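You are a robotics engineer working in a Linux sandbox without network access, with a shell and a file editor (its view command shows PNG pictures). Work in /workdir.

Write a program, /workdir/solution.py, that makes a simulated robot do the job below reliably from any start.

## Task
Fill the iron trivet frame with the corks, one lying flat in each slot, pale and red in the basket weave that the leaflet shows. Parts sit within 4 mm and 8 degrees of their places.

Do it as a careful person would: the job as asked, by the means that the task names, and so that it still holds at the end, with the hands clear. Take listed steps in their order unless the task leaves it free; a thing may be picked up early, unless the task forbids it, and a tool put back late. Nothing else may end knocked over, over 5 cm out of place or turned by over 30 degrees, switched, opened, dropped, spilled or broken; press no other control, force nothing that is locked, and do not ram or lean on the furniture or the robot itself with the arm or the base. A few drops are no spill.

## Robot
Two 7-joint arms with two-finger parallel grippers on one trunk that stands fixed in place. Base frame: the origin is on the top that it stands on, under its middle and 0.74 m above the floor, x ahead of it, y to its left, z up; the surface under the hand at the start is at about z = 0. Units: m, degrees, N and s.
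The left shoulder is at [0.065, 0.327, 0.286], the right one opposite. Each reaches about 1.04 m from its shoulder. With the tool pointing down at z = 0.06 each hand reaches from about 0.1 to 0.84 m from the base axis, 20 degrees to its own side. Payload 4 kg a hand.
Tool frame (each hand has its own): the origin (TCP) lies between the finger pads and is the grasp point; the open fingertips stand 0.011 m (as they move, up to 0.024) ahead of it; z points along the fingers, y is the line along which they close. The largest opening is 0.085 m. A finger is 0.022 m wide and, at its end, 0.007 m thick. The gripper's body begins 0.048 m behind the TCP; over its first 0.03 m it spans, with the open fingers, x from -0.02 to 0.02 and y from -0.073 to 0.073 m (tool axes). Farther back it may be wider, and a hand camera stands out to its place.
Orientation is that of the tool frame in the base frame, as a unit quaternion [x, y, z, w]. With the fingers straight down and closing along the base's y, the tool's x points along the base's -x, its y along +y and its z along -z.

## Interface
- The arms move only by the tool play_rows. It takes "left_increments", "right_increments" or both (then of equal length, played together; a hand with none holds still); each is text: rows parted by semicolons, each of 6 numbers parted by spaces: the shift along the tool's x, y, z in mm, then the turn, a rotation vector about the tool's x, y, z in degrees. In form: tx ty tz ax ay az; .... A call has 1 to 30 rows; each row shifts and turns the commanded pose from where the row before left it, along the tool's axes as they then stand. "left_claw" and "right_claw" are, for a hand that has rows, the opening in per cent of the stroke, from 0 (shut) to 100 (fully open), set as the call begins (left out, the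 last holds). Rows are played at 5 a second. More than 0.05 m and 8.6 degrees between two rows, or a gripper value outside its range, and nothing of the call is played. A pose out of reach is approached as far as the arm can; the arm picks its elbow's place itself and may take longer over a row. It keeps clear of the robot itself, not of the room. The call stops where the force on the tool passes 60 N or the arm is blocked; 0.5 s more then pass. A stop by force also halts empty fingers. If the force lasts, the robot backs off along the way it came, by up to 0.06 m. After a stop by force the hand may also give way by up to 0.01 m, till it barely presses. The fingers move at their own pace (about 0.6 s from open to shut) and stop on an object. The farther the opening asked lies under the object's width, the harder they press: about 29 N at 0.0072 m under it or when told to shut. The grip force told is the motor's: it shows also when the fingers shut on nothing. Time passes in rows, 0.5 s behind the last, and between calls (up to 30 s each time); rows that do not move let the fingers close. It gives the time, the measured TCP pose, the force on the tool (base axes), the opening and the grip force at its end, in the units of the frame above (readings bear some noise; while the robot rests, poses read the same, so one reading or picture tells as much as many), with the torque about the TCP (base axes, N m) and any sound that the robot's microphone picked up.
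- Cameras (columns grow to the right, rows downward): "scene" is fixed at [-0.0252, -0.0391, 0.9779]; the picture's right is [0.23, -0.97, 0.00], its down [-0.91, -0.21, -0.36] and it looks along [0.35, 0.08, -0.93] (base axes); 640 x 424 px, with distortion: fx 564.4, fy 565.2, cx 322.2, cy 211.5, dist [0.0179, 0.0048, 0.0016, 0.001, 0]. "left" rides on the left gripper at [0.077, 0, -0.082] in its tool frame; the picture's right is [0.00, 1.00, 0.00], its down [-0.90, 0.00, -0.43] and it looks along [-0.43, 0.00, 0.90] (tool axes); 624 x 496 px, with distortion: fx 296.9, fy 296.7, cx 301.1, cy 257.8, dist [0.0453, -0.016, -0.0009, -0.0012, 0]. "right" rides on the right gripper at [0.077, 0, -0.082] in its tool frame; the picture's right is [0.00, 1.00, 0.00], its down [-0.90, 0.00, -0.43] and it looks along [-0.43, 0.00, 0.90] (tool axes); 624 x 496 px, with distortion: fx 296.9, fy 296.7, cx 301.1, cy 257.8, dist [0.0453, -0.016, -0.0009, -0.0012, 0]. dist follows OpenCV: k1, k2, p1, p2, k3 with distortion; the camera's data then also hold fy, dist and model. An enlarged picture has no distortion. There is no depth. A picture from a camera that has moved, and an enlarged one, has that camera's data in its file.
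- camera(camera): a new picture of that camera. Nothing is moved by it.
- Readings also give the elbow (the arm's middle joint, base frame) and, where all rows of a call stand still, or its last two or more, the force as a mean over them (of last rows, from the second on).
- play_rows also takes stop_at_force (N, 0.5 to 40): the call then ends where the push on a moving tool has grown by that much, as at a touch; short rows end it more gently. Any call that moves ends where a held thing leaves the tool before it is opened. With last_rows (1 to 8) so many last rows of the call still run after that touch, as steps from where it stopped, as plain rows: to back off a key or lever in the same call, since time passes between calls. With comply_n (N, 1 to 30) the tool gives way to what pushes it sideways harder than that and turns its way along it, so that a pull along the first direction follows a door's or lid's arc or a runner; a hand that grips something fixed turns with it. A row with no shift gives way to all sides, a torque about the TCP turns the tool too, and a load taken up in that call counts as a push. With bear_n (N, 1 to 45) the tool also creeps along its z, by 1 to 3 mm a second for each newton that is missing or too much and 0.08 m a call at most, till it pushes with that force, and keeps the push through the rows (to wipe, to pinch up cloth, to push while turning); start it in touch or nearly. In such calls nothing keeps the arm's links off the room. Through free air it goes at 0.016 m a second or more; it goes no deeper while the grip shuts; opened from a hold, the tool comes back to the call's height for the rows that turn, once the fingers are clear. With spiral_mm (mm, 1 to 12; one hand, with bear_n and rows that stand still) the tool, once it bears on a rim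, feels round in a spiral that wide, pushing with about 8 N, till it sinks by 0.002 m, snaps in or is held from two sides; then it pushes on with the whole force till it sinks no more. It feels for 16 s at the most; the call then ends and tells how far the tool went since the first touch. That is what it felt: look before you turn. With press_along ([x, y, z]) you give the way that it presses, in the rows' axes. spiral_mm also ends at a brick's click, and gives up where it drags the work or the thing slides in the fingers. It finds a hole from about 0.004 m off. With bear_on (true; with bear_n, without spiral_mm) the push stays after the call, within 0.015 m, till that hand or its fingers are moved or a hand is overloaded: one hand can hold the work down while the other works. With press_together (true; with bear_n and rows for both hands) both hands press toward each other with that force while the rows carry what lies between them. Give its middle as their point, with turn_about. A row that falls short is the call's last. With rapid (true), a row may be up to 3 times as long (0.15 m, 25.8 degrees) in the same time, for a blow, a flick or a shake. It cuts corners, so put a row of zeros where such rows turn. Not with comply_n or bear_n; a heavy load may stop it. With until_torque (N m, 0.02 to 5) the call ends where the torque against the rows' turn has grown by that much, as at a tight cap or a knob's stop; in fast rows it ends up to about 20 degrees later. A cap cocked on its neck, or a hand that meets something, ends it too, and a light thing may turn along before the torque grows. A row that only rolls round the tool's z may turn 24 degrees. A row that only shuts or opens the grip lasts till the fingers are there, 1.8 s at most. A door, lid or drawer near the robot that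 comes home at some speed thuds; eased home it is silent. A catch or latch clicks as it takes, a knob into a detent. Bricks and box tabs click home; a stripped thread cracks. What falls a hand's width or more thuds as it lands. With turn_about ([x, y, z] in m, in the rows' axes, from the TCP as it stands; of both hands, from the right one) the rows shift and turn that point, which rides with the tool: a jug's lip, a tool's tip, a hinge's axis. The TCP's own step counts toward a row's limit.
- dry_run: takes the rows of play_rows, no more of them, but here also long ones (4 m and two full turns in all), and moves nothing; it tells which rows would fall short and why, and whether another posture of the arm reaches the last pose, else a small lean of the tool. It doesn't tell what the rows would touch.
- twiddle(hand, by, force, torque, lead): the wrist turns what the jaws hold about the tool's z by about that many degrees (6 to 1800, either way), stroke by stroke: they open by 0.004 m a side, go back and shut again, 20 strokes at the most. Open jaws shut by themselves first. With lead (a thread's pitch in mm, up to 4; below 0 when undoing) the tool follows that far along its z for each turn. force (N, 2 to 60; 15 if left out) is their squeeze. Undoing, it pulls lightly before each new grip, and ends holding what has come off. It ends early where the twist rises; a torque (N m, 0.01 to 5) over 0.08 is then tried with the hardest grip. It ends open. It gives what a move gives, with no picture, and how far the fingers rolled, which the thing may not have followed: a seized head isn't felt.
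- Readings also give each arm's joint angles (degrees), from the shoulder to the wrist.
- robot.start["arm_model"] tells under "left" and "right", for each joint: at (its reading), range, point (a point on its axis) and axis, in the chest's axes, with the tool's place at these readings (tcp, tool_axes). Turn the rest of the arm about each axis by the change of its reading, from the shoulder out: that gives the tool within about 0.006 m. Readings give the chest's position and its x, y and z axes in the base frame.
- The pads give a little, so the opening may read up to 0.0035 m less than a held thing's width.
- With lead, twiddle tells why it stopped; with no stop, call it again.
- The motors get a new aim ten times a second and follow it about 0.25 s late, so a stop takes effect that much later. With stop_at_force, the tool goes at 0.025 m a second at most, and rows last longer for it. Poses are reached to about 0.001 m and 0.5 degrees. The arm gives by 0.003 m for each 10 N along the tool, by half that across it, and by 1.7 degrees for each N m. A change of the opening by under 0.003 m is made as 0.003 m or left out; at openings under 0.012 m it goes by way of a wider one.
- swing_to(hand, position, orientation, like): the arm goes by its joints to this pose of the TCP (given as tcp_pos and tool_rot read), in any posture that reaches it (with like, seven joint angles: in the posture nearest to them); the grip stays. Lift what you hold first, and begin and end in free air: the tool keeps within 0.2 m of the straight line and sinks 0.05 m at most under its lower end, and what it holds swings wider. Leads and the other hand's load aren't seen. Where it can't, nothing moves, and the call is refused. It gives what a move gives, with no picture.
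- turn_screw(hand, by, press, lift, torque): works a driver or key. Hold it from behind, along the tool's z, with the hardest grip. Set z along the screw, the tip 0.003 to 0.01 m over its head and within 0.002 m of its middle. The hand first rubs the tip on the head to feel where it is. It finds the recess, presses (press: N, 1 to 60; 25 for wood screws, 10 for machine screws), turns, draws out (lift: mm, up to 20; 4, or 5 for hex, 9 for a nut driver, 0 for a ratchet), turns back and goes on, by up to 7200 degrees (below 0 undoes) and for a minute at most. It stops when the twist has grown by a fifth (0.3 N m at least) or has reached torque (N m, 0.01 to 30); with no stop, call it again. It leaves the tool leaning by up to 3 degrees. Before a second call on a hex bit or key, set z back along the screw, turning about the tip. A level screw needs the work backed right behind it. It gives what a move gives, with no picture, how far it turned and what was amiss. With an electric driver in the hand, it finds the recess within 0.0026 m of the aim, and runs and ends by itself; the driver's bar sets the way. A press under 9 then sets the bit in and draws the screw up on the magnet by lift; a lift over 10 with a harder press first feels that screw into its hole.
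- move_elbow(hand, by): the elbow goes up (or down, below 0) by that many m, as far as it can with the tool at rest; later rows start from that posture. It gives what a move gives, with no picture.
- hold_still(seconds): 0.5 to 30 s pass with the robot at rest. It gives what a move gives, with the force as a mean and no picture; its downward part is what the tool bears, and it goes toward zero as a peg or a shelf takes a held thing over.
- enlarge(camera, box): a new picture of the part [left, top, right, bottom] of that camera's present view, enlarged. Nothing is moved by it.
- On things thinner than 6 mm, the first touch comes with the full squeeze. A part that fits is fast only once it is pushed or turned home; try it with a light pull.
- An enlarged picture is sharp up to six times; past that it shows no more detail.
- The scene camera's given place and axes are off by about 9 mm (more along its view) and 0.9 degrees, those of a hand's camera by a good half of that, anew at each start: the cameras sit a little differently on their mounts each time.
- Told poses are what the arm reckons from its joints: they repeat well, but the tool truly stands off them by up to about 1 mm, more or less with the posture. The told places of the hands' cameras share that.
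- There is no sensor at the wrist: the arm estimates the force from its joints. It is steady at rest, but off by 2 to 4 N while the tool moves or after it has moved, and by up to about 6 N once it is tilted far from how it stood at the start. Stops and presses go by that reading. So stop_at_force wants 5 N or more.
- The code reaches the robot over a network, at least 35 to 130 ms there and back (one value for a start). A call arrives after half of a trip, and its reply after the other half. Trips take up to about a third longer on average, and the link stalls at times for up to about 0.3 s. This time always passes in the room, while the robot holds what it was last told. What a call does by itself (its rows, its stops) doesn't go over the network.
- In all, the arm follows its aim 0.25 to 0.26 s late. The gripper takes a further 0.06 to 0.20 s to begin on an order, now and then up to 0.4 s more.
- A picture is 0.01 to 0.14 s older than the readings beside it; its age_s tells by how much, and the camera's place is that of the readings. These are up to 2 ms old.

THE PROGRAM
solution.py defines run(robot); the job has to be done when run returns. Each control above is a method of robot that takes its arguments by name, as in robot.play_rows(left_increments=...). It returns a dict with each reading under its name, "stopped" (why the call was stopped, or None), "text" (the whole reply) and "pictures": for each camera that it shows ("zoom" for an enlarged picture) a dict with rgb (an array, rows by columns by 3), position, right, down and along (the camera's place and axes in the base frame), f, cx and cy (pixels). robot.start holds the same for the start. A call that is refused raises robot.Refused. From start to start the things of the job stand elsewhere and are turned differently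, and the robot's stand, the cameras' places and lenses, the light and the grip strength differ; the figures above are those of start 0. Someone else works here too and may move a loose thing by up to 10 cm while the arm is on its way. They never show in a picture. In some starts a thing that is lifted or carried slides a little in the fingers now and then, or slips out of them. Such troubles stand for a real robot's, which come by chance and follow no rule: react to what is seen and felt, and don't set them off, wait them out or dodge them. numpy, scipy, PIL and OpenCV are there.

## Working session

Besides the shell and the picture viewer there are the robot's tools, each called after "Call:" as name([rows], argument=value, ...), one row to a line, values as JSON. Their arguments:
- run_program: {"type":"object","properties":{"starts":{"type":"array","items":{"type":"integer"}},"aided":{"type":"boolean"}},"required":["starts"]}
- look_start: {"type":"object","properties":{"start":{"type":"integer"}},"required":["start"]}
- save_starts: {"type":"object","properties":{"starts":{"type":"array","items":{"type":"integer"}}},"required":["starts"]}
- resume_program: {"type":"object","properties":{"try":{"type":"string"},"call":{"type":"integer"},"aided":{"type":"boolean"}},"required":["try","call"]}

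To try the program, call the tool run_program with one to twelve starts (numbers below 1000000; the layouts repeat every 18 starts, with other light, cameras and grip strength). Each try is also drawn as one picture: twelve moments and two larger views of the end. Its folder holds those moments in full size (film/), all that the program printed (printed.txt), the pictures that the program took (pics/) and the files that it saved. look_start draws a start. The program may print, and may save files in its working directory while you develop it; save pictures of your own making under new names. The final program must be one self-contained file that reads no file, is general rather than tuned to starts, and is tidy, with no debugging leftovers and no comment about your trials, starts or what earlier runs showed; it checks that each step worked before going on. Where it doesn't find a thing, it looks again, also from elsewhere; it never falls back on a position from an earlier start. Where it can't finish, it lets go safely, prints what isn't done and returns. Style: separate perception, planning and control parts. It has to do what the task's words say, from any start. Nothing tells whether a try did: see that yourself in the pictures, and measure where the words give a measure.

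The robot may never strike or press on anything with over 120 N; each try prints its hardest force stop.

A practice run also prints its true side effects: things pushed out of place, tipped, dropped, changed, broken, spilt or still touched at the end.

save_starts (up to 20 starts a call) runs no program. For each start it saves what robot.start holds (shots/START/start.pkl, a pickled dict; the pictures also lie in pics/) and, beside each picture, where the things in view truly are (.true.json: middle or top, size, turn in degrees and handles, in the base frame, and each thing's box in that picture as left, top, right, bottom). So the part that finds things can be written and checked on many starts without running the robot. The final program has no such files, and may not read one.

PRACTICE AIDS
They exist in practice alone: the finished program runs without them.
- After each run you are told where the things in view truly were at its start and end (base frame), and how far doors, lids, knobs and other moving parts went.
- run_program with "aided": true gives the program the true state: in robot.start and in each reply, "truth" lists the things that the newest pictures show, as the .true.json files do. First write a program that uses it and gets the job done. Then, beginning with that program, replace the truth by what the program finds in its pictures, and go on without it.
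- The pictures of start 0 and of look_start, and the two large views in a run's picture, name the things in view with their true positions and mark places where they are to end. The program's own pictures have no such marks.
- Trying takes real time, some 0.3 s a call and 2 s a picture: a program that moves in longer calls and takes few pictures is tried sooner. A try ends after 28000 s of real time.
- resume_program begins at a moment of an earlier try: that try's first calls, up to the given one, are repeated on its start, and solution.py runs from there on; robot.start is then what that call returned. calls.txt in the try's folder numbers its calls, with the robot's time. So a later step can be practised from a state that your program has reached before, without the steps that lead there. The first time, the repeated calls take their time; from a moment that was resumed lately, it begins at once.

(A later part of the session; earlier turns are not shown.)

```bash
cd /workdir; cat src/p3_control.py; cat dev/tail.py
```

```text
# ======================================================================================
# Control
# ======================================================================================

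TOUCH_FORCE = 10.0
SQUEEZE = 0.0085  # how far under a cork's width the jaws are told to close
HIGH = 0.38  # a height of the TCP that is clear of everything on the table
OVERVIEW_DISTANCE = 0.48
OVERVIEW_SPOTS = [(0.29, -0.05), (0.29, 0.3), (0.24, 0.1), (0.29, 0.75), (0.29, -0.4)]
PARKING_SPOT = np.array([0.29, 0.58])  # of the left hand; the right one parks opposite
MOST_SETBACKS = 30


class Setback(Exception):
    """A step did not work. The job goes on from what can then be seen."""


@dataclass
class Load:
    """A cork in the jaws, with its pose in the tool frame."""

    colour: str
    hold: Hold
    pose: Pose

    def seen_from(self, tool):
        return Cork.at(self.colour, tool.carrying(self.pose))


class Arm:
    """One arm with its gripper and camera. A move that does not work raises Setback."""

    def __init__(self, robot, hand, world):
        self.robot, self.hand, self.world = robot, hand, world
        self.reply = robot.start
        self.aim = self.pose  # as commanded: rows count from here
        self.mount = None
        self.table_tone = None
        self.load = None

    def reading(self, name):
        return self.reply[f"{self.hand}_{name}"]

    @property
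    def pose(self):
        axes = Rotation.from_quat(self.reading("tool_rot")).as_matrix()
        return Pose(np.array(self.reading("tcp_pos")), axes)

    @property
    def joints(self):
        return np.array(self.reading("joint angles"))

    def holds(self, hold):
        return abs(self.reading("width") - hold.width) < 0.004

    def _call(self, control, **arguments):
        try:
            self.reply = control(**arguments)
        except self.robot.Refused as refusal:
            raise Setback(f"refused: {refusal}") from None
        if self.reply["stopped"]:
            self.aim = self.pose
            raise Setback(f"the {self.hand} arm stopped: {self.reply['stopped']}")

    def _check_arrival(self, goal):
        distance, angle = self.pose.gap_to(goal)
        arrived = distance < 0.005 and angle < 3
        self.aim = goal if arrived else self.pose
        if not arrived:
            raise Setback(f"the {self.hand} arm fell short of its goal")
        if self.load and not self.holds(self.load.hold):
            raise Setback("the cork slipped out of the fingers")

    def move(self, *way, step=0.04, opening=None, guarded=False):
        """Go through poses in straight lines; a guarded move ends at a touch."""
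        rows = rows_through(self.aim, way, step, 8.0) + ["0 0 0 0 0 0"]
        options = {"stop_at_force": TOUCH_FORCE} if guarded else {}
        if opening is not None:
            options[f"{self.hand}_claw"] = 100 * opening / STROKE
        for first in range(0, len(rows), 30):
            options[f"{self.hand}_increments"] = ";".join(rows[first : first + 30])
            self._call(self.robot.play_rows, **options)
        self._check_arrival(way[-1])

    def set_opening(self, opening):
        self.move(self.aim, opening=opening)

    def rise_to(self, height):
        if self.aim.position[2] < height - 0.002:
            self.move(self.aim.shifted((height - self.aim.position[2]) * UP))

    def lower_to(self, goal):
        """Move over a pose and come down on it, feeling the way where things may be touched."""
        height = max(self.aim.position[2] - goal.position[2], 0.0)
        if height > 0.04:
            self.move(goal.shifted(height * UP), goal.shifted(0.035 * UP))
            self.move(goal, step=0.005, guarded=True)
        else:
            self.move(goal.shifted(height * UP), goal, step=0.005, guarded=True)

    def let_go(self):
        """Open a little, and rise clear."""
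        width, self.load = self.load.hold.width, None
        self.set_opening(width + RELEASE_GAP)
        self.move(self.aim.shifted(HOVER * UP))

    def can_follow(self, way):
        rows = ";".join(rows_through(self.aim, way, 0.15, 50.0))
        with suppress(self.robot.Refused):
            reply = self.robot.dry_run(**{f"{self.hand}_increments": rows})
            return "every row is in reach" in reply["text"]
        return False

    def travel(self, goal):
        """Swing through free air to a pose, in the posture that suits it."""
        for route in swing_routes(self.world, self.hand, self.joints, goal):
            before = self.reply
            try:
                for pose, joints in route:
                    self._swing(pose, joints)
                return
            except Setback:
                if self.reply is not before:
                    raise
        raise Setback(f"no clear way for the {self.hand} arm")

    def _swing(self, pose, joints):
        self._call(
            self.robot.swing_to,
            hand=self.hand,
            position=pose.position.tolist(),
            orientation=Rotation.from_matrix(pose.axes).as_quat().tolist(),
            like=joints.tolist(),
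        )
        self._check_arrival(pose)

    def look(self):
        picture = self.robot.camera(camera=self.hand)["pictures"][self.hand]
        return View(picture, self.reading("width"), self.mount, self.table_tone)

    def look_from(self, pose):
        if pose is not self.aim:
            self.travel(pose)
        self.set_opening(STROKE)
        return self.look()


class Team:
    """Both arms. They take turns, and the idle one waits high up on its own side."""

    def __init__(self, robot, world):
        self.world = world
        self.arms = {hand: Arm(robot, hand, world) for hand in SIDE}
        self.working = self.arms["right"]
        self.parked = set()

    def park(self, arm):
        if arm.hand not in self.parked:
            spot = PARKING_SPOT * (1, SIDE[arm.hand])
            _, (pose,) = easiest(self.world, arm.hand, overview_choices(spot, OVERVIEW_DISTANCE))
            arm.travel(pose)
            self.parked.add(arm.hand)

    def use(self, hand):
        for arm in self.arms.values():
            if arm.hand != hand:
                self.park(arm)
        self.parked.discard(hand)
        self.working = self.arms[hand]
        return self.working

    def use_for(self, choices):
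        """Set the arm to work that best reaches one of some sets of poses; gives that set."""
        options = []
        for hand in self.arms:
            cost, poses = easiest(self.world, hand, choices)
            options.append((cost + CHANGE_OF_ARMS * (hand != self.working.hand), hand, poses))
        _, hand, poses = min(options, key=lambda option: option[0])
        if poses:
            self.use(hand)
        return poses


class Observer:
    """Takes the cameras to where something has to be seen, and keeps the world up to date."""

    def __init__(self, team, world):
        self.team, self.world = team, world
        self.yaws = cycle((0, 60, -60))  # a second look at something comes from another side

    def survey(self):
        """Find the frame, the trays, the boards and the corks from high up."""
        for arm in self.team.arms.values():
            arm.rise_to(HIGH)
        self.team.use("right")
        self._note_overview(self.team.arms["left"].look_from(self.team.arms["left"].aim))
        for view in self._overviews(OVERVIEW_SPOTS):
            self._note_overview(view)
            if self.world.frame is not None and len(self.world.trays) >= 2:
                return
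        if self.world.frame is None:
            raise Setback("the frame is not in sight")

    def calibrate(self, arm):
        """Find out, once for each arm, how its camera sits and how it sees the table."""
        if arm.mount is not None:
            return
        _, poses = easiest(self.world, arm.hand, calibration_choices(self.world.frame))
        if not poses:
            raise Setback(f"the {arm.hand} camera cannot be brought over the frame")
        views = [arm.look_from(pose) for pose in poses]
        result = calibrate_mount(views, self.world.frame)
        if result is None:
            self._find_frame_again()
            raise Setback("the views of the frame do not agree")
        arm.mount, self.world.frame = result
        arm.table_tone = np.mean([view.table_tone for view in views], axis=0)

    def locate_frame(self, view):
        """Measure the frame in a view, and search the view if it is not where it was."""
        frame = fit_frame(view, self.world.frame, (0.006, 0.003, 0.001))
        if frame is None:
            found = find_frame(view)
            frame = found and fit_frame(view, found)
        return self._note_frame(view, frame)

    def inspect_frame(self):
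        """See from two places how each slot is, and which corks lie on and around the frame."""
        world, before = self.world, self.world.frame
        views = self._stereo_views((before.x, before.y))
        if not views or not all([self.locate_frame(view) for view in views]):
            self._find_frame_again()
            raise Setback("the frame is not where it was")
        frame = world.frame
        if np.hypot(frame.x - before.x, frame.y - before.y) > 0.03:
            raise Setback("the frame has been moved")
        world.filled = {slot for slot in SLOTS if is_seated(views, frame, slot)}
        world.loose = [cork for cork in world.loose if not world.is_on_frame(cork)]
        if len(world.filled) < len(SLOTS):
            self._note_corks_in_depth(views, (frame.x, frame.y))
        empty = {slot for slot in SLOTS if all(is_empty(view, frame, slot) for view in views)}
        world.covered = set(SLOTS) - world.filled - empty

    def examine(self, spot):
        """See from two places which corks lie around a spot."""
        views = self._stereo_views(spot)
        if views:
            self._note_trays(views[0])
            self._note_corks_in_depth(views, spot)

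    def look_again(self, arm, cork):
        """The cork below the hand as it lies now, or None if it is not there."""
        world, view = self.world, arm.look()
        if world.lies_flat(cork):
            self._note_lying_corks(view, area_around(cork.centre, 0.14))
            near = [c for c in world.loose if c is not cork and c.is_near(cork, 0.03, 90)]
            again = min(near, key=lambda c: c.gap_to(cork)[0], default=None)
        else:
            again = refit_cork(view, cork)
            world.take_in([again] if again else [], lambda known: known is cork)
        world.loose = [known for known in world.loose if known is not cork]
        return again

    def measure_load(self, arm):
        """A view past the held cork, after seeing how it sits in the fingers."""
        view = arm.look()
        if arm.load.hold is BY_ENDS:
            cork = find_held_cork(view, arm.load.seen_from(view.tool))
            if cork is not None:
                arm.load.pose = view.tool.inverse().carrying(cork.pose)
        view.hide_cork(arm.load.seen_from(view.tool))
        return view

    def _overviews(self, spots):
        for spot in spots:
            for pose in self.team.use_for(overview_choices(spot, OVERVIEW_DISTANCE)):
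                yield self.team.working.look_from(pose)

    def _stereo_views(self, spot):
        poses = self.team.use_for(stereo_choices(spot, next(self.yaws)))
        if poses:
            self.calibrate(self.team.working)
        return [self.team.working.look_from(pose) for pose in poses]

    def _find_frame_again(self):
        for view in self._overviews([(0.29, self.world.frame.y)] + OVERVIEW_SPOTS):
            if self._note_frame(view, find_frame(view)):
                return
        raise Setback("the frame is not in sight")

    def _note_overview(self, view):
        for board in find_boards(view):
            self.world.add_board(board)
        self._note_frame(view, find_frame(view))
        self._note_trays(view)
        self._note_lying_corks(view, WORK_AREA)

    def _note_frame(self, view, frame):
        world = self.world
        if frame is None or world.is_print(view.camera.position, frame.pose.position):
            return False
        world.frame = frame.turned_toward(world.frame.yaw if world.frame else 45.0)
        return True

    def _note_trays(self, view):
        for new in find_trays(view):
            others = [t for t in self.world.trays if np.hypot(t.x - new.x, t.y - new.y) > 0.2]
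            self.world.trays = others + [new]

    def _note_lying_corks(self, view, area):
        world = self.world
        raised = [cork for cork in world.loose if not world.lies_flat(cork)]
        found = [
            cork
            for cork in find_lying_corks(view, area)
            if not world.is_on_frame(cork)
            and not world.is_print(view.camera.position, cork.centre)
            and not any(cork.overlaps(other) for other in raised)
        ]
        world.take_in(found, lambda c: c not in raised and is_in_sight(c, [view], area))

    def _note_corks_in_depth(self, views, spot):
        world, area = self.world, area_around(spot, 0.2)
        found = []
        for cork in find_corks_in_depth(views, area, world.seated()):
            slot = world.slot_of(cork)
            if slot is not None:
                world.filled.add(slot)
            elif not world.is_print(views[0].camera.position, cork.centre):
                found.append(cork)
        world.take_in(found, lambda cork: is_in_sight(cork, views, area))


class Job:
    """Fills the frame in checked steps, and takes stock after each one that did not work."""

    def __init__(self, robot):
        self.world = World()
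        self.team = Team(robot, self.world)
        self.observer = Observer(self.team, self.world)
        self.frame_in_doubt = False
        self.left_cork_at = None
        self.spots_searched = 0
        self.pushes = Counter()

    def run(self):
        for _ in range(MOST_SETBACKS):
            try:
                while self.step():
                    pass
                break
            except Setback as setback:
                print(f"Setback: {setback}.")
                self.frame_in_doubt = True
                self.free_hand(self.team.working)
        for arm in self.team.arms.values():
            with suppress(Setback):
                self.team.park(arm)
        self.report()

    def step(self):
        """Do the next useful thing; False when there is none left."""
        if self.world.frame is None:
            self.observer.survey()
        elif self.left_cork_at is not None:
            spot, self.left_cork_at = self.left_cork_at, None
            self.observer.examine(spot)
        elif self.frame_in_doubt:
            self.observer.inspect_frame()
            self.frame_in_doubt = False
        elif len(self.world.filled) < len(SLOTS):
            return self.push_caught_cork() or self.transfer_cork() or self.search()
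        else:
            return False
        return True

    def report(self):
        missing = [slot for slot in SLOTS if slot not in self.world.filled]
        if self.world.frame is None:
            print("Not done: the trivet frame was not found.")
        elif missing:
            for row, cell, _ in missing:
                print(f"Not done: no {WEAVE[row][cell]} cork in row {row + 1}, cell {cell + 1}.")
        elif self.frame_in_doubt:
            print("Not done: the last look over the filled frame.")
        else:
            print("Done: a cork lies flat in each slot.")

    def search(self):
        """Look at one more spot for missing corks; False when all have been looked at."""
        spots = search_spots(self.world)
        if self.spots_searched >= len(spots):
            return False
        self.spots_searched += 1
        self.frame_in_doubt = bool(self.world.covered) and self.spots_searched <= 2
        self.observer.examine(spots[self.spots_searched - 1])
        return True

    def transfer_cork(self):
        """Fetch a cork and seat it; one whose ends are blocked is first laid on a tray."""
        postures = {hand: arm.joints for hand, arm in self.team.arms.items()}
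        plan = next_transfer(self.world, postures, self.team.working.hand)
        if plan is None:
            return False
        grip, slot = plan
        arm = self.team.use(grip.hand)
        self.observer.calibrate(arm)
        self.pick(arm, grip)
        self.spots_searched = 0
        if self.world.covered:
            self.frame_in_doubt = True
        if arm.load.hold is BY_ENDS:
            self.seat(arm, slot)
        else:
            self.free_hand(arm)
        return True

    def pick(self, arm, grip):
        try:
            for _ in range(3):
                arm.travel(grip.pose.shifted(HOVER * UP))
                arm.set_opening(grip.opening)
                cork = self.observer.look_again(arm, grip.cork)
                if cork is None:
                    raise Setback("the cork is not where it was seen")
                new = best_grip(self.world, arm.hand, arm.joints, cork)
                if new is None:
                    raise Setback("there is no room to grip the cork")
                (distance, angle), grip = grip.pose.gap_to(new.pose), new
                if distance < 0.025 and angle < 20:
                    return self.close_on(arm, grip)
            raise Setback("the cork does not lie still")
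        except Setback:
            grip.cork.failures[grip.kind] += 1
            raise

    def close_on(self, arm, grip):
        if abs(arm.reading("width") - grip.opening) > 0.002:
            arm.set_opening(grip.opening)
        arm.lower_to(grip.pose)
        arm.set_opening(grip.hold.width - SQUEEZE)
        if not arm.holds(grip.hold):
            arm.set_opening(grip.opening)
            raise Setback("the jaws did not close on the cork")
        self.world.loose.remove(grip.cork)
        arm.load = Load(grip.cork.colour, grip.hold, grip.pose.inverse().carrying(grip.cork.pose))

    def carry(self, arm, target):
        """Take the held cork over a target, low and level if the arm can do that."""
        world, offset = self.world, arm.load.pose.position
        height = carry_height(world)
        arm.move(arm.aim.shifted((height - arm.aim.to_base(offset)[2]) * UP), step=0.02)
        lift = (height - target.centre[2]) * UP
        poses = place_poses(world, arm.hand, target, arm.load.hold, offset, arm.joints)
        if not poses:
            raise Setback("the place for the cork is out of reach")
        for pose in poses[:6]:
            for way in level_ways(world, arm.aim, pose.shifted(lift), offset):
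                if arm.can_follow(way + [pose]):
                    return arm.move(*way, step=0.03)
        arm.move(arm.aim.shifted(0.04 * UP))
        arm.travel(poses[0].shifted(lift + 0.04 * UP))
        arm.move(poses[0].shifted(lift))

    def seat(self, arm, slot):
        """Lower the held cork into a slot in two stages, each after a look, and check it."""
        world = self.world
        lengthwise = (0,) if slot_colour(slot) == "pale" else (1,)
        self.carry(arm, world.frame.seat(slot))
        view = self.observer.measure_load(arm)
        frame = fit_frame(view, world.frame, ways=lengthwise)
        if frame is None:
            arm.move(arm.aim.shifted(0.09 * UP))
            if not self.observer.locate_frame(self.observer.measure_load(arm)):
                raise Setback("the frame is not where it was")
            self.carry(arm, world.frame.seat(slot))
        for spare in (0.007, 0.0):
            if frame is None:
                view = self.observer.measure_load(arm)
                frame = fit_frame(view, world.frame, ways=())
            if frame is None:
                raise Setback("the frame is not where it was")
            if not is_empty(view, frame, slot):
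                raise Setback("the slot is not free")
            world.frame, frame = frame, None
            cork = arm.load.seen_from(view.tool)
            arm.lower_to(release_pose(world, arm.aim, cork, slot).shifted(spare * UP))
        arm.let_go()
        view = arm.look()
        world.frame = fit_frame(view, world.frame, ways=()) or world.frame
        if not is_seated([view], world.frame, slot):
            raise Setback("the cork is not seen lying flat in its slot")
        world.filled.add(slot)
        self.frame_in_doubt |= len(world.filled) == len(SLOTS)

    def push_caught_cork(self):
        """Push in a cork that lies in its slot with one end up on the wall."""
        world, arm = self.world, self.team.working
        for cork in world.loose:
            slot = caught_slot(world, cork)
            poses = slot and self.pushes[slot] < 3 and push_poses(world, arm.hand, cork, slot)
            if not poses:
                continue
            self.pushes[slot] += 1
            self.frame_in_doubt = True
            arm.travel(poses[0].shifted(HOVER * UP))
            arm.set_opening(PUSH_OPENING)
            view = arm.look()
            cork = self.observer.look_again(arm, cork)
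            if cork is None or not self.observer.locate_frame(view):
                raise Setback("the cork is not where it was seen")
            start, end = push_poses(world, arm.hand, cork, slot) or poses
            if start.gap_to(poses[0])[1] < 20:
                arm.lower_to(start)
                arm.move(end, step=0.002, guarded=True)
                arm.move(start, start.shifted(HOVER * UP))
            return True
        return False

    def free_hand(self, arm):
        """Lay down what the hand still holds, on a tray if it can, and rise clear."""
        if arm.load is not None:
            with suppress(Setback):
                if arm.holds(arm.load.hold):
                    self.carry_to_tray(arm)
            with suppress(Setback):
                if arm.holds(arm.load.hold):
                    centre = arm.load.seen_from(arm.aim).centre
                    drop = centre[2] - CORK_RADIUS - self.world.ground(centre[None])[0] - 0.001
                    arm.lower_to(arm.aim.shifted(-drop * UP))
            self.left_cork_at = arm.pose.position[:2]
            with suppress(Setback):
                arm.let_go()
        with suppress(Setback):
            arm.rise_to(0.13)

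    def carry_to_tray(self, arm):
        load = arm.load
        places = resting_places(self.world, load.seen_from(arm.aim))
        in_reach = (
            p for p in places if place_poses(self.world, arm.hand, p, load.hold, load.pose.position)
        )
        for place in islice(in_reach, 4):
            self.carry(arm, place)
            if is_bare_tray(self.observer.measure_load(arm), place):
                return


def run(robot):
    Job(robot).run()
import builtins,pickle,time,traceback
np.set_printoptions(precision=1,suppress=True,linewidth=200)
LOG=open('log.txt','w'); META=[]; DEV={'T':None,'own':None,'clock':0,'tag':''}
def log(*a): builtins.print('%6.1f'%DEV['clock'],*a,file=LOG,flush=True)
def print(*a): log('PRINT',*a); builtins.print(*a)
def _tc(T): return [Cork('pale' if 'pale' in t['name'] else 'red',np.array(t['centre']),t['yaw']+90,t['tilt']-90) for t in T if 'cork' in t['name']]
def _tf(T): return [Frame(*t['centre'][:2],t['yaw']) for t in T if 'frame' in t['name']][0]
def _watch(T):
    if not T: return
    old=DEV['T']
    if old and len(old)==len(T):
        for i,(a,b) in enumerate(zip(old,T)):
            if (np.linalg.norm(np.array(a['centre'])-b['centre'])>0.004 or abs(wrap(a['yaw']-b['yaw']))>6) and not (DEV['own'] is not None and i==DEV['own']):
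                log('MOVED',i,a['name'],a['centre'],a['yaw'],'->',b['centre'],b['yaw'],b['tilt'])
    DEV['T']=T
def _look(self):
    r=self.robot.camera(camera=self.hand); p=r['pictures'][self.hand]; _watch(r.get('truth'))
    m={k:v for k,v in p.items() if k!='rgb'}; w=self.world
    m.update(hand=self.hand,width=self.reading('width'),mount=self.mount,tone=self.table_tone,truth=r.get('truth'),tag='%s<%s'%tuple(f.name for f in traceback.extract_stack()[-2:-4:-1]),clock=DEV['clock'],frame=w.frame and (w.frame.x,w.frame.y,w.frame.yaw),filled=set(w.filled),loose=[(c.colour,c.centre,c.yaw,c.tilt) for c in w.loose],load=self.load and (self.load.colour,self.load.pose.position,self.load.pose.axes))
    META.append(m); pickle.dump(META,open('meta.pkl','wb')); log('   pic',len(META)-1,m['tag'])
    return View(p,self.reading('width'),self.mount,self.table_tone)
Arm.look=_look
_call0=Arm._call
def _call(self,control,**k):
    try: _call0(self,control,**k)
    finally:
        DEV['clock']=self.reply['clock']
        if self.reply.get('stopped'): log('STOP',self.reply['text'][:300].replace('\n',' '))
Arm._call=_call
def _wrap(cls,name,before=None,after=None):
    f=getattr(cls,name)
    def g(self,*a,**k):
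        if before: before(self,*a,**k)
        r=f(self,*a,**k)
        if after: after(self,r,*a,**k)
        return r
    setattr(cls,name,g)
def _desc(p): return 'pos %s yaw %.0f lean %.0f'%(np.round(p.position*1e3),wrap(heading(p.axes[:,1])-90),np.degrees(np.arcsin(p.axes[2,0])))
def _b_close(self,arm,g):
    DEV['own']=None
    if DEV['T']:
        d=[np.linalg.norm(np.array(t['centre'])-g.cork.centre) for t in DEV['T']]; i=int(np.argmin(d))
        if d[i]<0.02: DEV['own']=i
    log('PICK',arm.hand,g.cork.colour,np.round(g.cork.centre*1e3),'ends' if g.hold is BY_ENDS else 'SIDES',_desc(g.pose),'off',g.pose.to_local(g.cork.centre)*1e3,'cost %.1f sup %.2f'%(g.cost,g.cork.support),'err',DEV['own'] is not None and (g.cork.centre-DEV['T'][DEV['own']]['centre'])*1e3)
_wrap(Job,'close_on',_b_close)
def _b_go(self):
    log('  letgo',_desc(self.aim),'inhand',self.load.pose.position*1e3,'z %.1f'%(self.load.seen_from(self.pose).centre[2]*1e3),'w',self.reading('width'),'F',self.reading('contact_force'))
_wrap(Arm,'let_go',_b_go)
def _a_seat(self,r,arm,slot):
    e=None
    if DEV['own'] is not None:
        t=DEV['T'][DEV['own']]; s=_tf(DEV['T']).turned_toward(self.world.frame.yaw).seat(slot); e=(s.pose.to_local(np.array(t['centre']))*1e3,t['tilt'])
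    log('SEATED',slot,e); DEV['own']=None
_wrap(Job,'seat',None,_a_seat)
def _state(self,r,*a):
    w=self.world
    log('STATE frame',w.frame and np.array([w.frame.x*1e3,w.frame.y*1e3,w.frame.yaw]),'filled',len(w.filled),'covered',w.covered,'trays',[np.round([t.x*1e3,t.y*1e3,t.yaw]) for t in w.trays],'boards',[np.round([*b.foot.position[:2]*1e3,heading(b.foot.axes[:,0]),b.half_width*1e3]) for b in w.boards],'loose',Counter(c.colour for c in w.loose),[(c.colour,np.round(c.centre*1e3),round(c.yaw),round(c.tilt),round(c.support,2)) for c in w.loose if not w.lies_flat(c) or not any(t.reach_of(c.centre)<0.11 for t in w.trays)])
for _n in ('survey','inspect_frame','examine'): _wrap(Observer,_n,(lambda n: lambda s,*a: log(n.upper(),a))(_n),_state)
_wrap(Team,'park',lambda s,a: a.hand not in s.parked and log('PARK',a.hand))
_cal0=calibrate_mount
def calibrate_mount(v,f):
    r=_cal0(v,f); log('CAL',r and (r[0][:3]*1e3,np.round(r[0][3:],2).tolist(),r[1])); return r
_cf0=Arm.can_follow
def _cf(self,way):
    r=_cf0(self,way)
    if not r: log('  cannot follow',_desc(way[-1]))
    return r
Arm.can_follow=_cf
_sw0=Arm._swing
def _sw(self,pose,joints):
    try: _sw0(self,pose,joints)
    except Setback as e: log('  swing failed',_desc(pose),joints,self.joints,e); raise
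    if np.abs(self.joints-joints).max()>25: log('  swing posture differs',joints,self.joints)
Arm._swing=_sw
def run(robot):
    t0=time.process_time(); DEV['T']=robot.start.get('truth'); job=DEV['job']=Job(robot)
    try: job.run()
    except Exception: log(traceback.format_exc()); raise
    log('cpu',time.process_time()-t0,'pics',len(META))
    T=robot.camera(camera='scene').get('truth')
    if T:
        f=_tf(T); E=[min(((c.gap_to(f.seat(s))[0]*1e3,c.gap_to(f.seat(s))[1]) for s in SLOTS if slot_colour(s)==c.colour)) for c in _tc(T)]
        print('TRUTH worst mm/deg',np.max(E,axis=0),'n',len(E),'clock',DEV['clock'])
```

```bash
cd /workdir; cat src/p1_perception.py
```

```text
# ======================================================================================
# Perception
# ======================================================================================

WORK_AREA = ((0.02, 0.68), (-0.62, 1.12))
CAMERA_AXES = turn("y", -CAMERA_TILT) @ turn("z", 90)  # in the tool frame


def tone_of(rgb):
    """Red against green, green against blue, and brightness, all as logarithms."""
    log = np.log(np.maximum(rgb, 0.0) + 4.0)
    return np.stack([log[..., 0] - log[..., 1], log[..., 1] - log[..., 2], log[..., 1]], -1)


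class View:
    """A picture of a hand camera, with its geometry and its colour classes."""

    def __init__(self, picture, opening, mount=None, table_tone=None):
        self.rgb = np.asarray(picture["rgb"], np.float32)
        self.focus = np.array([picture["f"], picture.get("fy", picture["f"])])
        self.middle = np.array([picture["cx"], picture["cy"]])
        self.distortion = np.asarray(picture.get("dist", np.zeros(5)), float)
        u, _, vt = np.linalg.svd(np.c_[picture["right"], picture["down"], picture["along"]])
        self.told = Pose(np.asarray(picture["position"], float), u @ vt)
        tool_axes = self.told.axes @ CAMERA_AXES.T
        self.tool = Pose(self.told.position - tool_axes @ CAMERA_PLACE, tool_axes)
        self.set_mount(np.zeros(6) if mount is None else mount)
        self.smooth = cv2.GaussianBlur(self.rgb, (0, 0), 0.9)
        self.free = np.pad(np.ones(np.subtract(self.rgb.shape[:2], 4), np.float32), 2)
        self._hide_gripper(opening, 0.004 if mount is None else 0.0012)
        self.table_tone = self._table_tone() if table_tone is None else table_tone

    def set_mount(self, mount):
        """Correct the told camera pose by a shift and a rotation vector in its own axes."""
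        twist = Rotation.from_rotvec(mount[3:], degrees=True).as_matrix()
        self.camera = Pose(self.told.to_base(mount[:3]), self.told.axes @ twist)

    def project(self, points):
        local = self.camera.to_local(points)
        depth = np.maximum(local[..., 2], 1e-3)
        x, y = np.clip(local[..., 0] / depth, -3, 3), np.clip(local[..., 1] / depth, -3, 3)
        r2 = np.minimum(x * x + y * y, 2.5)
        k1, k2, p1, p2, k3 = self.distortion
        gain = 1 + r2 * (k1 + r2 * (k2 + r2 * k3))
        u = x * gain + 2 * p1 * x * y + p2 * (r2 + 2 * x * x)
        v = y * gain + 2 * p2 * x * y + p1 * (r2 + 2 * y * y)
        return np.stack([u, v], -1) * self.focus + self.middle

    @staticmethod
    def sample(image, pixels, border=cv2.BORDER_REPLICATE):
        pixels = pixels.astype(np.float32)
        if pixels.ndim == 2:
            return View.sample(image, pixels[None], border)[0]
        return cv2.remap(image, pixels, None, cv2.INTER_LINEAR, borderMode=border)

    def is_free(self, pixels):
        """Whether pixels are in the picture and not on the fingers."""
        return self.sample(self.free, pixels, cv2.BORDER_CONSTANT) > 0.99

    def shows(self, points):
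        return self.is_free(self.project(points))

    def hide(self, *point_sets):
        """Take the hull of each set of points out of what the view is said to show."""
        for points in point_sets:
            hull = cv2.convexHull(self.project(points).round().astype(np.int32))
            cv2.fillConvexPoly(self.free, hull, 0)

    def hide_cork(self, cork):
        self.hide(cork.pose.to_base(1.1 * cork_outline(self, cork.pose).points))

    def classes(self, rgb):
        """Colour classes, judged against the table so that the light's cast drops out."""
        redness, yellowness, light = np.moveaxis(tone_of(rgb) - self.table_tone, -1, 0)
        neutral = (redness > -0.35) & (redness < -0.08)
        return {
            "red": (redness > 0.15) & (yellowness < -0.22),
            "pale": (redness > -0.2) & (redness < 0.2) & (yellowness > -0.22) & (light > -1.8),
            "tray": (redness < -0.35) & (yellowness > -0.5) & (yellowness < -0.1),
            "iron": neutral & (yellowness < -0.26) & (light < -0.45),
            "paper": neutral & (yellowness < -0.2) & (light > -0.1),
        }

    def leaves(self, inside, before, after):
        """Whether steps from one colour to another lead off a cork, or off the iron."""
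        if inside != "iron":
            return self.classes(before)[inside]
        inner, outer = tone_of(before) - self.table_tone, tone_of(after) - self.table_tone
        grey = (inner[..., 0] > -0.35) & (inner[..., 0] < 0.0) & (inner[..., 1] < -0.12)
        wooden = (np.abs(outer[..., 0]) < 0.15) & (outer[..., 1] > -0.2)
        return grey & wooden & (outer[..., 1] - inner[..., 1] > 0.15)

    def classes_at(self, points):
        return self.classes(self.sample(self.smooth, self.project(points)))

    def _hide_gripper(self, opening, margin):
        inner, tip = opening / 2 - margin, fingertip_reach(opening)
        outer = opening / 2 + PAD_THICKNESS + margin
        pad, link = 0.011 + margin, 0.0175 + margin
        fingers = np.r_[
            box_points((-pad, pad), (inner, outer), (tip, tip - 0.04)),
            box_points((-pad, pad), (outer + 0.006,), (tip - 0.028, tip - 0.04)),
        ]
        links = np.r_[
            box_points((-link, link), (inner, outer + 0.01), (tip - 0.044,)),
            box_points((-link, link), (0.012, 0.073 + margin), (-0.07,)),
            box_points((-link, link), (outer + 0.026,), (tip - 0.058,)),
        ]
        palm = box_points((-0.02, 0.02 + margin), (0.0, 0.04), (-0.048, -0.08))
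        for part in (fingers, links, palm):
            self.hide(self.tool.to_base(part), self.tool.to_base(part * (1, -1, 1)))

    def _table_tone(self):
        points = box_points(np.arange(0.05, 0.5, 0.005), np.arange(-0.35, 0.5, 0.005), [0.0])
        tone = tone_of(self.sample(self.smooth, self.project(points)))
        wood = self.shows(points) & (tone[:, 0] > 0.15) & (tone[:, 0] < 0.5) & (tone[:, 1] > 0.3)
        return np.median(tone[wood] if wood.any() else tone, axis=0)


class TopView:
    """A view redrawn on a level grid: rows run along x and columns along y."""

    def __init__(self, view, height, cell, area=WORK_AREA):
        self.cell = cell
        xs, ys = (np.arange(low, high, cell) for low, high in area)
        self.points = np.stack(np.broadcast_arrays(xs[:, None], ys[None], height), -1)
        pixels_per_cell = view.focus[0] * cell / (view.camera.position[2] - height)
        image = cv2.GaussianBlur(view.rgb, (0, 0), max(0.6, 0.45 * pixels_per_cell))
        self.rgb = view.sample(image, view.project(self.points))
        self.seen = view.shows(self.points)
        self.classes = {name: mask & self.seen for name, mask in view.classes(self.rgb).items()}


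def area_around(centre, half):
    return (centre[0] - half, centre[0] + half), (centre[1] - half, centre[1] + half)


def is_in_sight(cork, views, area):
    """Whether a search of an area in some views would have come upon a cork."""
    corners = cork.pose.to_base(box_points((-0.03, 0.03), (-0.018, 0.018), [0.0]))
    low, high = np.transpose(area)
    within = ((low < corners[:, :2]) & (corners[:, :2] < high)).all()
    return within and all(view.shows(corners).all() for view in views)


# ---- fitting outlines to edges -------------------------------------------------------


@dataclass
class Outline:
    """Points on a thing's outline in its own frame, with their directions and sides."""

    points: np.ndarray
    tangents: np.ndarray
    outward: np.ndarray
    sides: np.ndarray


@dataclass
class Edges:
    """The edges that one view shows along an outline."""

    view: View
    outline: Outline
    pixels: np.ndarray
    normals: np.ndarray
    visible: np.ndarray
    found: np.ndarray

    def misses(self, pose):
        drawn = self.view.project(pose.to_base(self.outline.points))
        return ((drawn - self.pixels) * self.normals).sum(axis=1)

    def fitting(self, pose, tolerance):
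        scale = self.view.focus[0] / np.linalg.norm(self.view.camera.position - pose.position)
        return self.found & (np.abs(self.misses(pose)) < max(0.9, tolerance * scale))


def trace_edges(view, outline, pose, reach, inside, masked=True):
    """Look across an outline, up to reach away, for steps out of the colour class inside."""
    points = pose.to_base(outline.points)
    drawn = view.project(points)
    tangents = unit(view.project(points + 1e-3 * outline.tangents @ pose.axes.T) - drawn)
    normals = np.c_[tangents[:, 1], -tangents[:, 0]]
    outward = view.project(points + 1e-3 * outline.outward @ pose.axes.T) - drawn
    normals *= np.where((outward * normals).sum(axis=1) < 0, -1, 1)[:, None]

    span = max(1.5, reach * view.focus[0] / np.linalg.norm(view.camera.position - pose.position))
    rim = 6
    steps = np.arange(-round(2 * span) - rim, round(2 * span) + rim + 1) * 0.5
    lines = drawn[:, None] + steps[None, :, None] * normals[:, None]
    profile = sum(view.sample(view.rgb, lines + k * tangents[:, None]) for k in (-1, 0, 1)) / 3
    slope = gaussian_filter1d(profile, 1.5, axis=1, order=1)
    level = gaussian_filter1d(profile, 1.5, axis=1)
    before, after = level[:, : -2 * rim], level[:, 2 * rim :]
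    contrast = np.linalg.norm(after - before, axis=2) / ((after + before).mean(axis=2) / 2 + 12)
    steepness = np.linalg.norm(slope, axis=2)
    left, here, right = (steepness[:, rim + k : len(steps) - rim + k] for k in (-1, 0, 1))
    usable = (here >= left) & (here >= right) & (contrast > 0.12)
    usable &= view.leaves(inside, before, after)
    nearness = np.exp(-0.5 * (steps[rim:-rim] / span) ** 2)
    merit = usable * np.sqrt(here * contrast) * nearness

    best = (np.arange(len(drawn)), merit.argmax(axis=1))
    bend = np.minimum(left[best] - 2 * here[best] + right[best], -1e-6)
    offset = steps[rim:-rim][best[1]] + 0.25 * np.clip((left[best] - right[best]) / bend, -1, 1)
    pixels = drawn + offset[:, None] * normals
    visible = view.is_free(drawn) & view.is_free(pixels) if masked else np.ones(len(points), bool)
    return Edges(view, outline, pixels, normals, visible, visible & (merit[best] > 0))


def settle(misses, values, prior, spread, scale):
    """Robust least squares on misses in pixels, with a loose pull toward the prior."""
    for _ in range(4):
        now = misses(values)
        slopes = np.array([misses(values + 0.01 * d) - now for d in np.diag(spread)]).T * 100
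        weighted = slopes.T / (1 + (now / scale) ** 2)
        pull = (values - prior) / spread
        step = np.linalg.solve(weighted @ slopes + np.eye(len(values)), weighted @ now + pull)
        values = values - step * spread
    return values


def fit_outline(views, outline_of, pose_of, start, spread, reaches, inside, masked=True):
    """Fit a pose's values to edges; gives them with the edges found at the end."""
    values, edges = start, []
    for reach in reaches:
        pose = pose_of(values)
        edges = [trace_edges(v, outline_of(v, pose), pose, reach, inside, masked) for v in views]

        def misses(trial):
            trial_pose = pose_of(trial)
            return np.concatenate([e.misses(trial_pose)[e.found] for e in edges])

        values = settle(misses, values, start, np.asarray(spread), max(0.5, 400 * reach))
    return values, edges


# ---- the frame -----------------------------------------------------------------------


def frame_outline(view, pose):
    """The rim's upper edge, or the lower one on sides that face the camera."""
    camera, count = pose.to_local(view.camera.position), 72
    parts = []
    for side in range(4):
        normal, tangent, _ = turn("z", 90 * side).T
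        height = FRAME_TOP if camera @ normal < FRAME_HALF else FRAME_FEET
        along = np.linspace(-0.93, 0.93, count)[:, None] * tangent
        points = FRAME_HALF * (normal + along) + height * UP
        parts.append((points, [tangent] * count, [normal] * count, [side] * count))
    return Outline(*map(np.concatenate, zip(*parts)))


def fit_frame(view, guess, reaches=(0.004, 0.002, 0.001), tolerance=0.0008, ways=(0, 1)):
    """The frame close to a guess, or None if the picture does not bear it out.

    ways lists the frame's axes along which its edges have to fix its place. Along any
    other axis for which too little of the rim is seen, the guess stands.
    """
    start = np.array([guess.x, guess.y, guess.yaw])
    values, (edges,) = fit_outline(
        [view], frame_outline, lambda v: Frame(*v).pose, start, (0.003, 0.003, 1.0), reaches, "iron"
    )
    pose = Frame(*values).pose
    counts = np.bincount(edges.outline.sides[edges.fitting(pose, tolerance)], minlength=4)
    fixed = counts[:2] + counts[2:] >= 10
    if not fixed[list(ways)].all() or counts.sum() < max(40, 0.45 * edges.visible.sum()):
        return None
    x, y, _ = pose.to_base(pose.to_local(guess.pose.position) * np.r_[~fixed, 0])
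    return Frame(x, y, values[2])


def with_weave_direction(view, frame):
    """Turn the frame by a quarter if the lines between paired slots run the other way."""
    along, across = np.linspace(-0.017, 0.017, 15), np.linspace(-0.006, 0.006, 25)
    strip = box_points(along, across, [FRAME_TOP]).reshape(len(along), len(across), 3)
    vote = 0.0
    for row, cell, _ in SLOTS[::2]:
        middle = np.array([cell - 1, row - 1, 0]) * CELL_PITCH
        strips = [frame.pose.to_base(middle + strip @ turn("z", a).T) for a in (0, 90)]
        if all(view.shows(points).all() for points in strips):
            lines = [np.median(view.sample(view.rgb, view.project(s)), axis=0) for s in strips]
            lengthwise, crosswise = (np.log(line + 4).std(axis=0).sum() for line in lines)
            sign = 1 if WEAVE[row][cell] == "pale" else -1
            vote += sign * (lengthwise - crosswise) / (lengthwise + crosswise + 1e-6)
    if abs(vote) < 0.8:
        return None
    return Frame(frame.x, frame.y, frame.yaw + (0 if vote > 0 else 90))


def find_frame(view, area=WORK_AREA):
    """Search a view for the dark square rim with bare table around it."""
    top = TopView(view, FRAME_TOP, 0.003, area)
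    iron, wood, seen = (
        m.astype(np.float32) for m in (top.classes["iron"], top.classes["pale"], top.seen)
    )
    offsets = np.arange(-50, 51) * top.cell
    grid = box_points(offsets, offsets, [0.0]).reshape(len(offsets), len(offsets), 3)

    def share(mask, band):
        kernel = (band / band.sum()).astype(np.float32)
        sums = [cv2.filter2D(m, -1, kernel, borderType=cv2.BORDER_CONSTANT) for m in (mask, seen)]
        return sums[0] / np.maximum(sums[1], 0.55)

    guesses = []
    for yaw in np.arange(0, 90, 5.0):
        reach = Square(0, 0, yaw).reach_of(grid)
        rim, around = (reach > 0.074) & (reach < 0.084), (reach > 0.087) & (reach < 0.101)
        score = share(iron, rim) + share(0.5 * (wood - iron), around)
        best = np.unravel_index(score.argmax(), score.shape)
        guesses.append((score[best], Frame(*top.points[best][:2], yaw)))
    for score, guess in sorted(guesses, key=lambda g: -g[0])[:3]:
        rough = score > 0.75 and fit_frame(view, guess, (0.012, 0.008, 0.005, 0.004), 0.004)
        if rough:
            return with_weave_direction(view, rough)
    return None


def calibrate_mount(views, frame):
    """Find how the camera truly sits on the hand from several views of the frame.

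    Gives the mount's correction and the frame, or None if the views do not agree.
    """
    prior = np.r_[np.zeros(6), frame.x, frame.y, frame.yaw]
    spread = np.array([0.005] * 3 + [0.6] * 3 + [0.02, 0.02, 5.0])
    values, edges = prior, []

    def misses(trial):
        parts = []
        for found in edges:
            found.view.set_mount(trial[:6])
            upper = found.outline.points[:, 2] > FRAME_FEET
            parts.append(found.misses(Frame(*trial[6:]).pose)[found.found & upper])
        return np.concatenate(parts + [(trial - prior) / spread])

    for reach in (0.025, 0.015, 0.006, 0.003, 0.0015):
        pose = Frame(*values[6:]).pose
        edges = [trace_edges(v, frame_outline(v, pose), pose, reach, "iron") for v in views]
        values = least_squares(misses, values, loss="cauchy", f_scale=250 * reach, x_scale=spread).x
        misses(values)
    pose = Frame(*values[6:]).pose
    agreed = all(e.fitting(pose, 0.0008).sum() > 0.6 * e.visible.sum() for e in edges)
    if not agreed or np.abs((values - prior) / spread)[:6].max() > 4:
        return None
    return values[:6], Frame(*values[6:])


# ---- corks ---------------------------------------------------------------------------


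def cork_outline(view, pose, half=CORK_HALF):
    """The silhouette of a cork: two straight flanks (sides 0, 1) and two arcs (2, 3)."""
    camera = pose.to_local(view.camera.position)
    axis = np.array([1.0, 0.0, 0.0])
    toward = unit(camera * (0, 1, 1))
    aside = np.cross(axis, toward)
    grazing = np.arccos(min(1.0, CORK_RADIUS / max(np.hypot(camera[1], camera[2]), 1e-6)))
    parts = []
    for side, sign in enumerate((1, -1)):
        normal = np.cos(grazing) * toward + sign * np.sin(grazing) * aside
        points = np.linspace(-0.019, 0.019, 16)[:, None] * axis + CORK_RADIUS * normal
        parts.append((points, [axis] * 16, [normal] * 16, [side] * 16))
    for side, sign in enumerate((1, -1), start=2):
        facing = -toward if sign * camera[0] > half else toward
        angles = np.radians(np.linspace(-52, 52, 10))[:, None]
        spokes = np.cos(angles) * facing + np.sin(angles) * aside
        points = sign * half * axis + (CORK_RADIUS - CORK_BEVEL) * spokes
        parts.append((points, np.cross(axis, spokes), [sign * axis] * 10, [side] * 10))
    return Outline(*map(np.concatenate, zip(*parts)))


def colour_share(view, cork):
    """How much of the cork's side toward the camera has the cork's colour."""
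    toward = unit(cork.pose.to_local(view.camera.position) * (0, 1, 1))
    aside = np.cross((1.0, 0.0, 0.0), toward)
    patch = box_points(np.linspace(-0.019, 0.019, 9), (-0.007, -0.0035, 0, 0.0035, 0.007), [0.009])
    points = cork.pose.to_base(patch @ np.array([(1.0, 0.0, 0.0), aside, toward]))
    return view.classes_at(points)[cork.colour].mean()


def fit_cork(views, guess, spread, reaches, held=False):
    """Fit a cork near a guess; spread says how free its x, y, z, yaw and tilt are.

    Its support is 0 unless it has its colour and three of its four sides are seen:
    one may lie in deep shadow or behind a neighbour.
    """

    def cork_of(values):
        return Cork(guess.colour, values[:3], values[3], values[4])

    start = np.r_[guess.centre, guess.yaw, guess.tilt]
    outline = partial(cork_outline, half=CORK_HALF - held * PAD_GIVE)
    values, edges = fit_outline(
        views, outline, lambda v: cork_of(v).pose, start, spread, reaches, guess.colour, not held
    )
    cork = cork_of(values)
    sides = edges[0].outline.sides
    fitting = np.array([e.fitting(cork.pose, 0.0006) for e in edges])
    shares = sorted(fitting[:, sides == side].mean(axis=1).max() for side in range(4))
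    if shares[1] >= 0.4 and max(colour_share(view, cork) for view in views) > 0.6:
        visible = sum(e.visible.sum() for e in edges)
        cork.support = fitting.sum() / max(visible, len(sides))
    return cork


def cork_guesses(top):
    """Places where a top view shows an oblong of a cork's colour, with edges all round."""
    log = np.log(top.rgb + 10.0)
    slopes = [cv2.Sobel(log, -1, *order, scale=1 / 8) for order in ((0, 1), (1, 0))]
    pad = round(0.04 / top.cell)
    rows, columns = top.seen.shape
    xx, xy, yy = (
        np.pad((slopes[i] * slopes[j]).sum(axis=2) * top.seen, pad)
        for i, j in ((0, 0), (0, 1), (1, 1))
    )
    masks = {c: np.pad(top.classes[c].astype(np.float32), pad) for c in ("pale", "red")}

    def edges_across(direction):
        x, y, _ = direction
        strength = np.sqrt(np.maximum(xx * x * x + 2 * xy * x * y + yy * y * y, 0.0))
        return cv2.dilate(np.clip((strength - 0.03) / 0.07, 0, 1), np.ones((2, 2), np.uint8))

    def mean_over(image, axes, along, across):
        shifts = (box_points(along, across, [0]) @ axes.T / top.cell).round().astype(int) + pad
        return np.mean([image[i : i + rows : 2, j : j + columns : 2] for i, j, _ in shifts], 0)

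    yaws = np.arange(0, 180, 10.0)
    lengthwise, crosswise = np.linspace(-0.017, 0.017, 6), np.array([-0.005, 0, 0.005])
    scores = {colour: [] for colour in masks}
    for axes in turn("z", yaws):
        ends, flanks = edges_across(axes[:, 0]), edges_across(axes[:, 1])
        shape = 1 - 0.5 * mean_over(flanks, axes, lengthwise[[0, -1]], crosswise * 0.8)
        for sign in (1, -1):
            flank = [mean_over(flanks, axes, lengthwise, [sign * w]) for w in (0.011, 0.0135)]
            end = [mean_over(ends, axes, [sign * n], crosswise) for n in (0.023, 0.026, 0.029)]
            shape = shape * np.max(flank, axis=0) * np.sqrt(np.max(end, axis=0))
        for colour, mask in masks.items():
            scores[colour].append(shape * mean_over(mask, axes, lengthwise, crosswise * 1.3) ** 2)
    guesses = []
    for colour, stack in scores.items():
        best, yaw = np.max(stack, axis=0), yaws[np.argmax(stack, axis=0)]
        best = cv2.GaussianBlur(best.astype(np.float32), (0, 0), 0.6)
        peaks = (best > 0.12) & (best == cv2.dilate(best, np.ones((5, 5), np.uint8)))
        for i, j in zip(*np.nonzero(peaks)):
            guesses.append(Cork(colour, top.points[2 * i, 2 * j], yaw[i, j], support=best[i, j]))
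    return sorted(guesses, key=lambda cork: -cork.support)[:80]


def without_overlaps(corks):
    kept = []
    for cork in sorted(corks, key=lambda c: -c.support):
        if not any(cork.overlaps(other) for other in kept):
            kept.append(cork)
    return kept


def moved_to_height(view, cork, height):
    """The cork moved along the line of sight, so that it looks much the same."""
    ray = cork.centre - view.camera.position
    return replace(cork, centre=cork.centre + ray * (height - cork.centre[2]) / ray[2])


def surroundings(view, cork):
    """The share of each colour class on a ring around a cork."""
    ring = turn("z", np.arange(0, 360, 15.0))[:, :, 0] * 0.032
    classes = view.classes_at(cork.centre + ring - CORK_RADIUS * UP)
    return {name: mask.mean() for name, mask in classes.items()}


def is_in_work_area(view, cork):
    """Whether a cork is surrounded by the table and the things of the job."""
    around = surroundings(view, cork)
    return sum(around[name] for name in ("tray", "pale", "iron", "red")) > 0.55


def find_lying_corks(view, area=WORK_AREA):
    """Corks that lie flat on the table or a tray."""
    corks = []
    for guess in cork_guesses(TopView(view, TRAY_FLOOR + CORK_RADIUS, 0.0015, area)):
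        if is_in_work_area(view, guess):
            on_tray = surroundings(view, guess)["tray"] > 0.42
            guess = moved_to_height(view, guess, CORK_RADIUS + on_tray * TRAY_FLOOR)
            spread = (0.006, 0.006, 0.0003, 10.0, 0.05)
            corks.append(fit_cork([view], guess, spread, (0.006, 0.003, 0.0015)))
    return without_overlaps([cork for cork in corks if cork.support > 0.65])


def find_corks_in_depth(views, area, seated):
    """Corks at any height and tilt, other than the seated ones, from two views."""
    corks = []
    for view in views:
        for guess in cork_guesses(TopView(view, 0.025, 0.0015, area)):
            starts = [moved_to_height(view, guess, z) for z in (0.014, 0.022, 0.031, 0.04)]
            known = seated + [cork for cork in corks if cork.support > 0.8]
            if any(s.is_near(c, 0.006, 12) for s, c in product(starts, known)):
                continue
            if is_in_work_area(view, guess):
                spread, reaches = (0.006, 0.006, 0.006, 10.0, 12.0), (0.006, 0.004, 0.002, 0.001)
                corks += [fit_cork(views, start, spread, reaches) for start in starts]
    likely = [c for c in corks if c.support > 0.6 and CORK_RADIUS - 0.004 < c.centre[2] < 0.05]
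    return without_overlaps([c for c in likely if not any(c.overlaps(k) for k in seated)])


def refit_cork(view, cork):
    """A cork of known height and tilt in a new view, or None if it is no longer there."""
    fit = fit_cork([view], cork, (0.003, 0.003, 0.001, 4.0, 2.0), (0.004, 0.002, 0.001))
    return fit if fit.support > 0.55 else None


def find_held_cork(view, expected):
    """The cork that the pads hold by its ends; it may have slid from where it is expected."""
    fits = []
    for aside, out in ((0, 0), (0, 4), (-4, 2), (4, 2), (0, 8), (0, -4), (-5, 7), (5, 7)):
        guess = replace(expected, centre=expected.centre + view.tool.axes @ (aside, 0, out) / 1000)
        spread, reaches = (0.003, 0.003, 0.003, 0.7, 0.5), (0.003, 0.0015, 0.0008)
        cork = fit_cork([view], guess, spread, reaches, held=True)
        if cork.support > 0.7 and abs(view.tool.to_local(cork.centre)[1]) < 0.002:
            fits.append(cork)
            if cork.support > 0.9:
                break
    return max(fits, key=lambda cork: cork.support, default=None)


def is_seated(views, frame, slot):
    """Whether the slot's cork lies in it, well within what the task allows."""
    seat = frame.seat(slot)
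    height, tilt = (0.003, 4.0) if len(views) > 1 else (0.0003, 0.1)
    cork = fit_cork(views, seat, (0.002, 0.002, height, 3.0, tilt), (0.0025, 0.0015, 0.0008))
    along, across, above = np.abs(seat.pose.to_local(cork.centre))
    in_place = along < 0.0025 and across < 0.0025 and above < 0.003
    return cork.support > 0.5 and in_place and cork.gap_to(seat)[1] < (4 if len(views) > 1 else 3)


def is_empty(view, frame, slot):
    """Whether no cork shows in the part of a slot's mouth that is in sight."""
    mouth = box_points(np.linspace(-0.017, 0.017, 9), (-0.003, 0, 0.003), [0.0])
    points = frame.seat(slot).pose.to_base(mouth)
    classes = view.classes_at(points)
    return ((classes["pale"] | classes["red"]) & view.shows(points)).mean() < 0.15


def is_bare_tray(view, place):
    """Whether nothing but tray shows where a cork is to be laid down."""
    room = box_points(np.linspace(-0.03, 0.03, 9), np.linspace(-0.024, 0.024, 7), [-CORK_RADIUS])
    points = place.pose.to_base(room)
    in_sight = view.shows(points)
    return (view.classes_at(points)["tray"] & in_sight).sum() > max(15, 0.85 * in_sight.sum())


# ---- trays and boards ----------------------------------------------------------------


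def find_trays(view):
    """The green trays that a view shows whole."""
    top = TopView(view, TRAY_FLOOR, 0.002)
    mask = cv2.morphologyEx(top.classes["tray"].astype(np.uint8), cv2.MORPH_OPEN, np.ones((3, 3)))
    trays = []
    for contour in cv2.findContours(mask, cv2.RETR_EXTERNAL, cv2.CHAIN_APPROX_SIMPLE)[0]:
        corners = top.points[contour[:, 0, 1], contour[:, 0, 0], :2].astype(np.float32)
        (x, y), size, yaw = cv2.minAreaRect(corners)
        if np.abs(np.array(size) - 2 * TRAY_HALF).max() < 0.018:
            trays.append(Square(x, y, yaw))
    return trays


def find_boards(view):
    """Boards that face the robot, from the lines where bare table gives way to paper."""
    top = TopView(view, 0.0, 0.002)
    paper, wood = (top.classes[name].astype(np.float32) for name in ("paper", "pale"))
    behind = cv2.blur(paper, (5, 30), anchor=(2, 0)) > 0.3
    before = cv2.blur(wood, (1, 8), anchor=(0, 7)) > 0.4
    deep = cv2.blur(paper - 0.8 * wood, (15, 30), anchor=(7, 0)) > 0
    starts = (paper > 0) & behind & before & deep & (top.points[..., 0] > 0.3)
    feet = top.points[starts.argmax(axis=0), np.arange(starts.shape[1])][starts.any(axis=0)]
    boards = []
    while len(feet) and len(boards) < 3:
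        lines = []
        for axes in turn("z", np.arange(-25, 25.1, 0.5)):
            depth = feet @ axes[:, 0]
            on_line = np.abs(depth[:, None] - depth) < 0.003
            lines.append((on_line[on_line.sum(axis=1).argmax()], axes))
        on_line, axes = max(lines, key=lambda line: line[0].sum())
        if on_line.sum() * top.cell < 0.12:
            break
        local = feet[on_line] @ axes
        low, high = np.percentile(local[:, 1], (1, 99))
        middle = axes @ np.array([np.median(local[:, 0]), (low + high) / 2, 0.0])
        unseen = max(0.0, BOARD_WIDTH - (high - low))
        boards.append(Board(Pose(middle, axes), (high - low) / 2 + unseen + 0.01))
        feet = feet[~on_line]
    return boards
```

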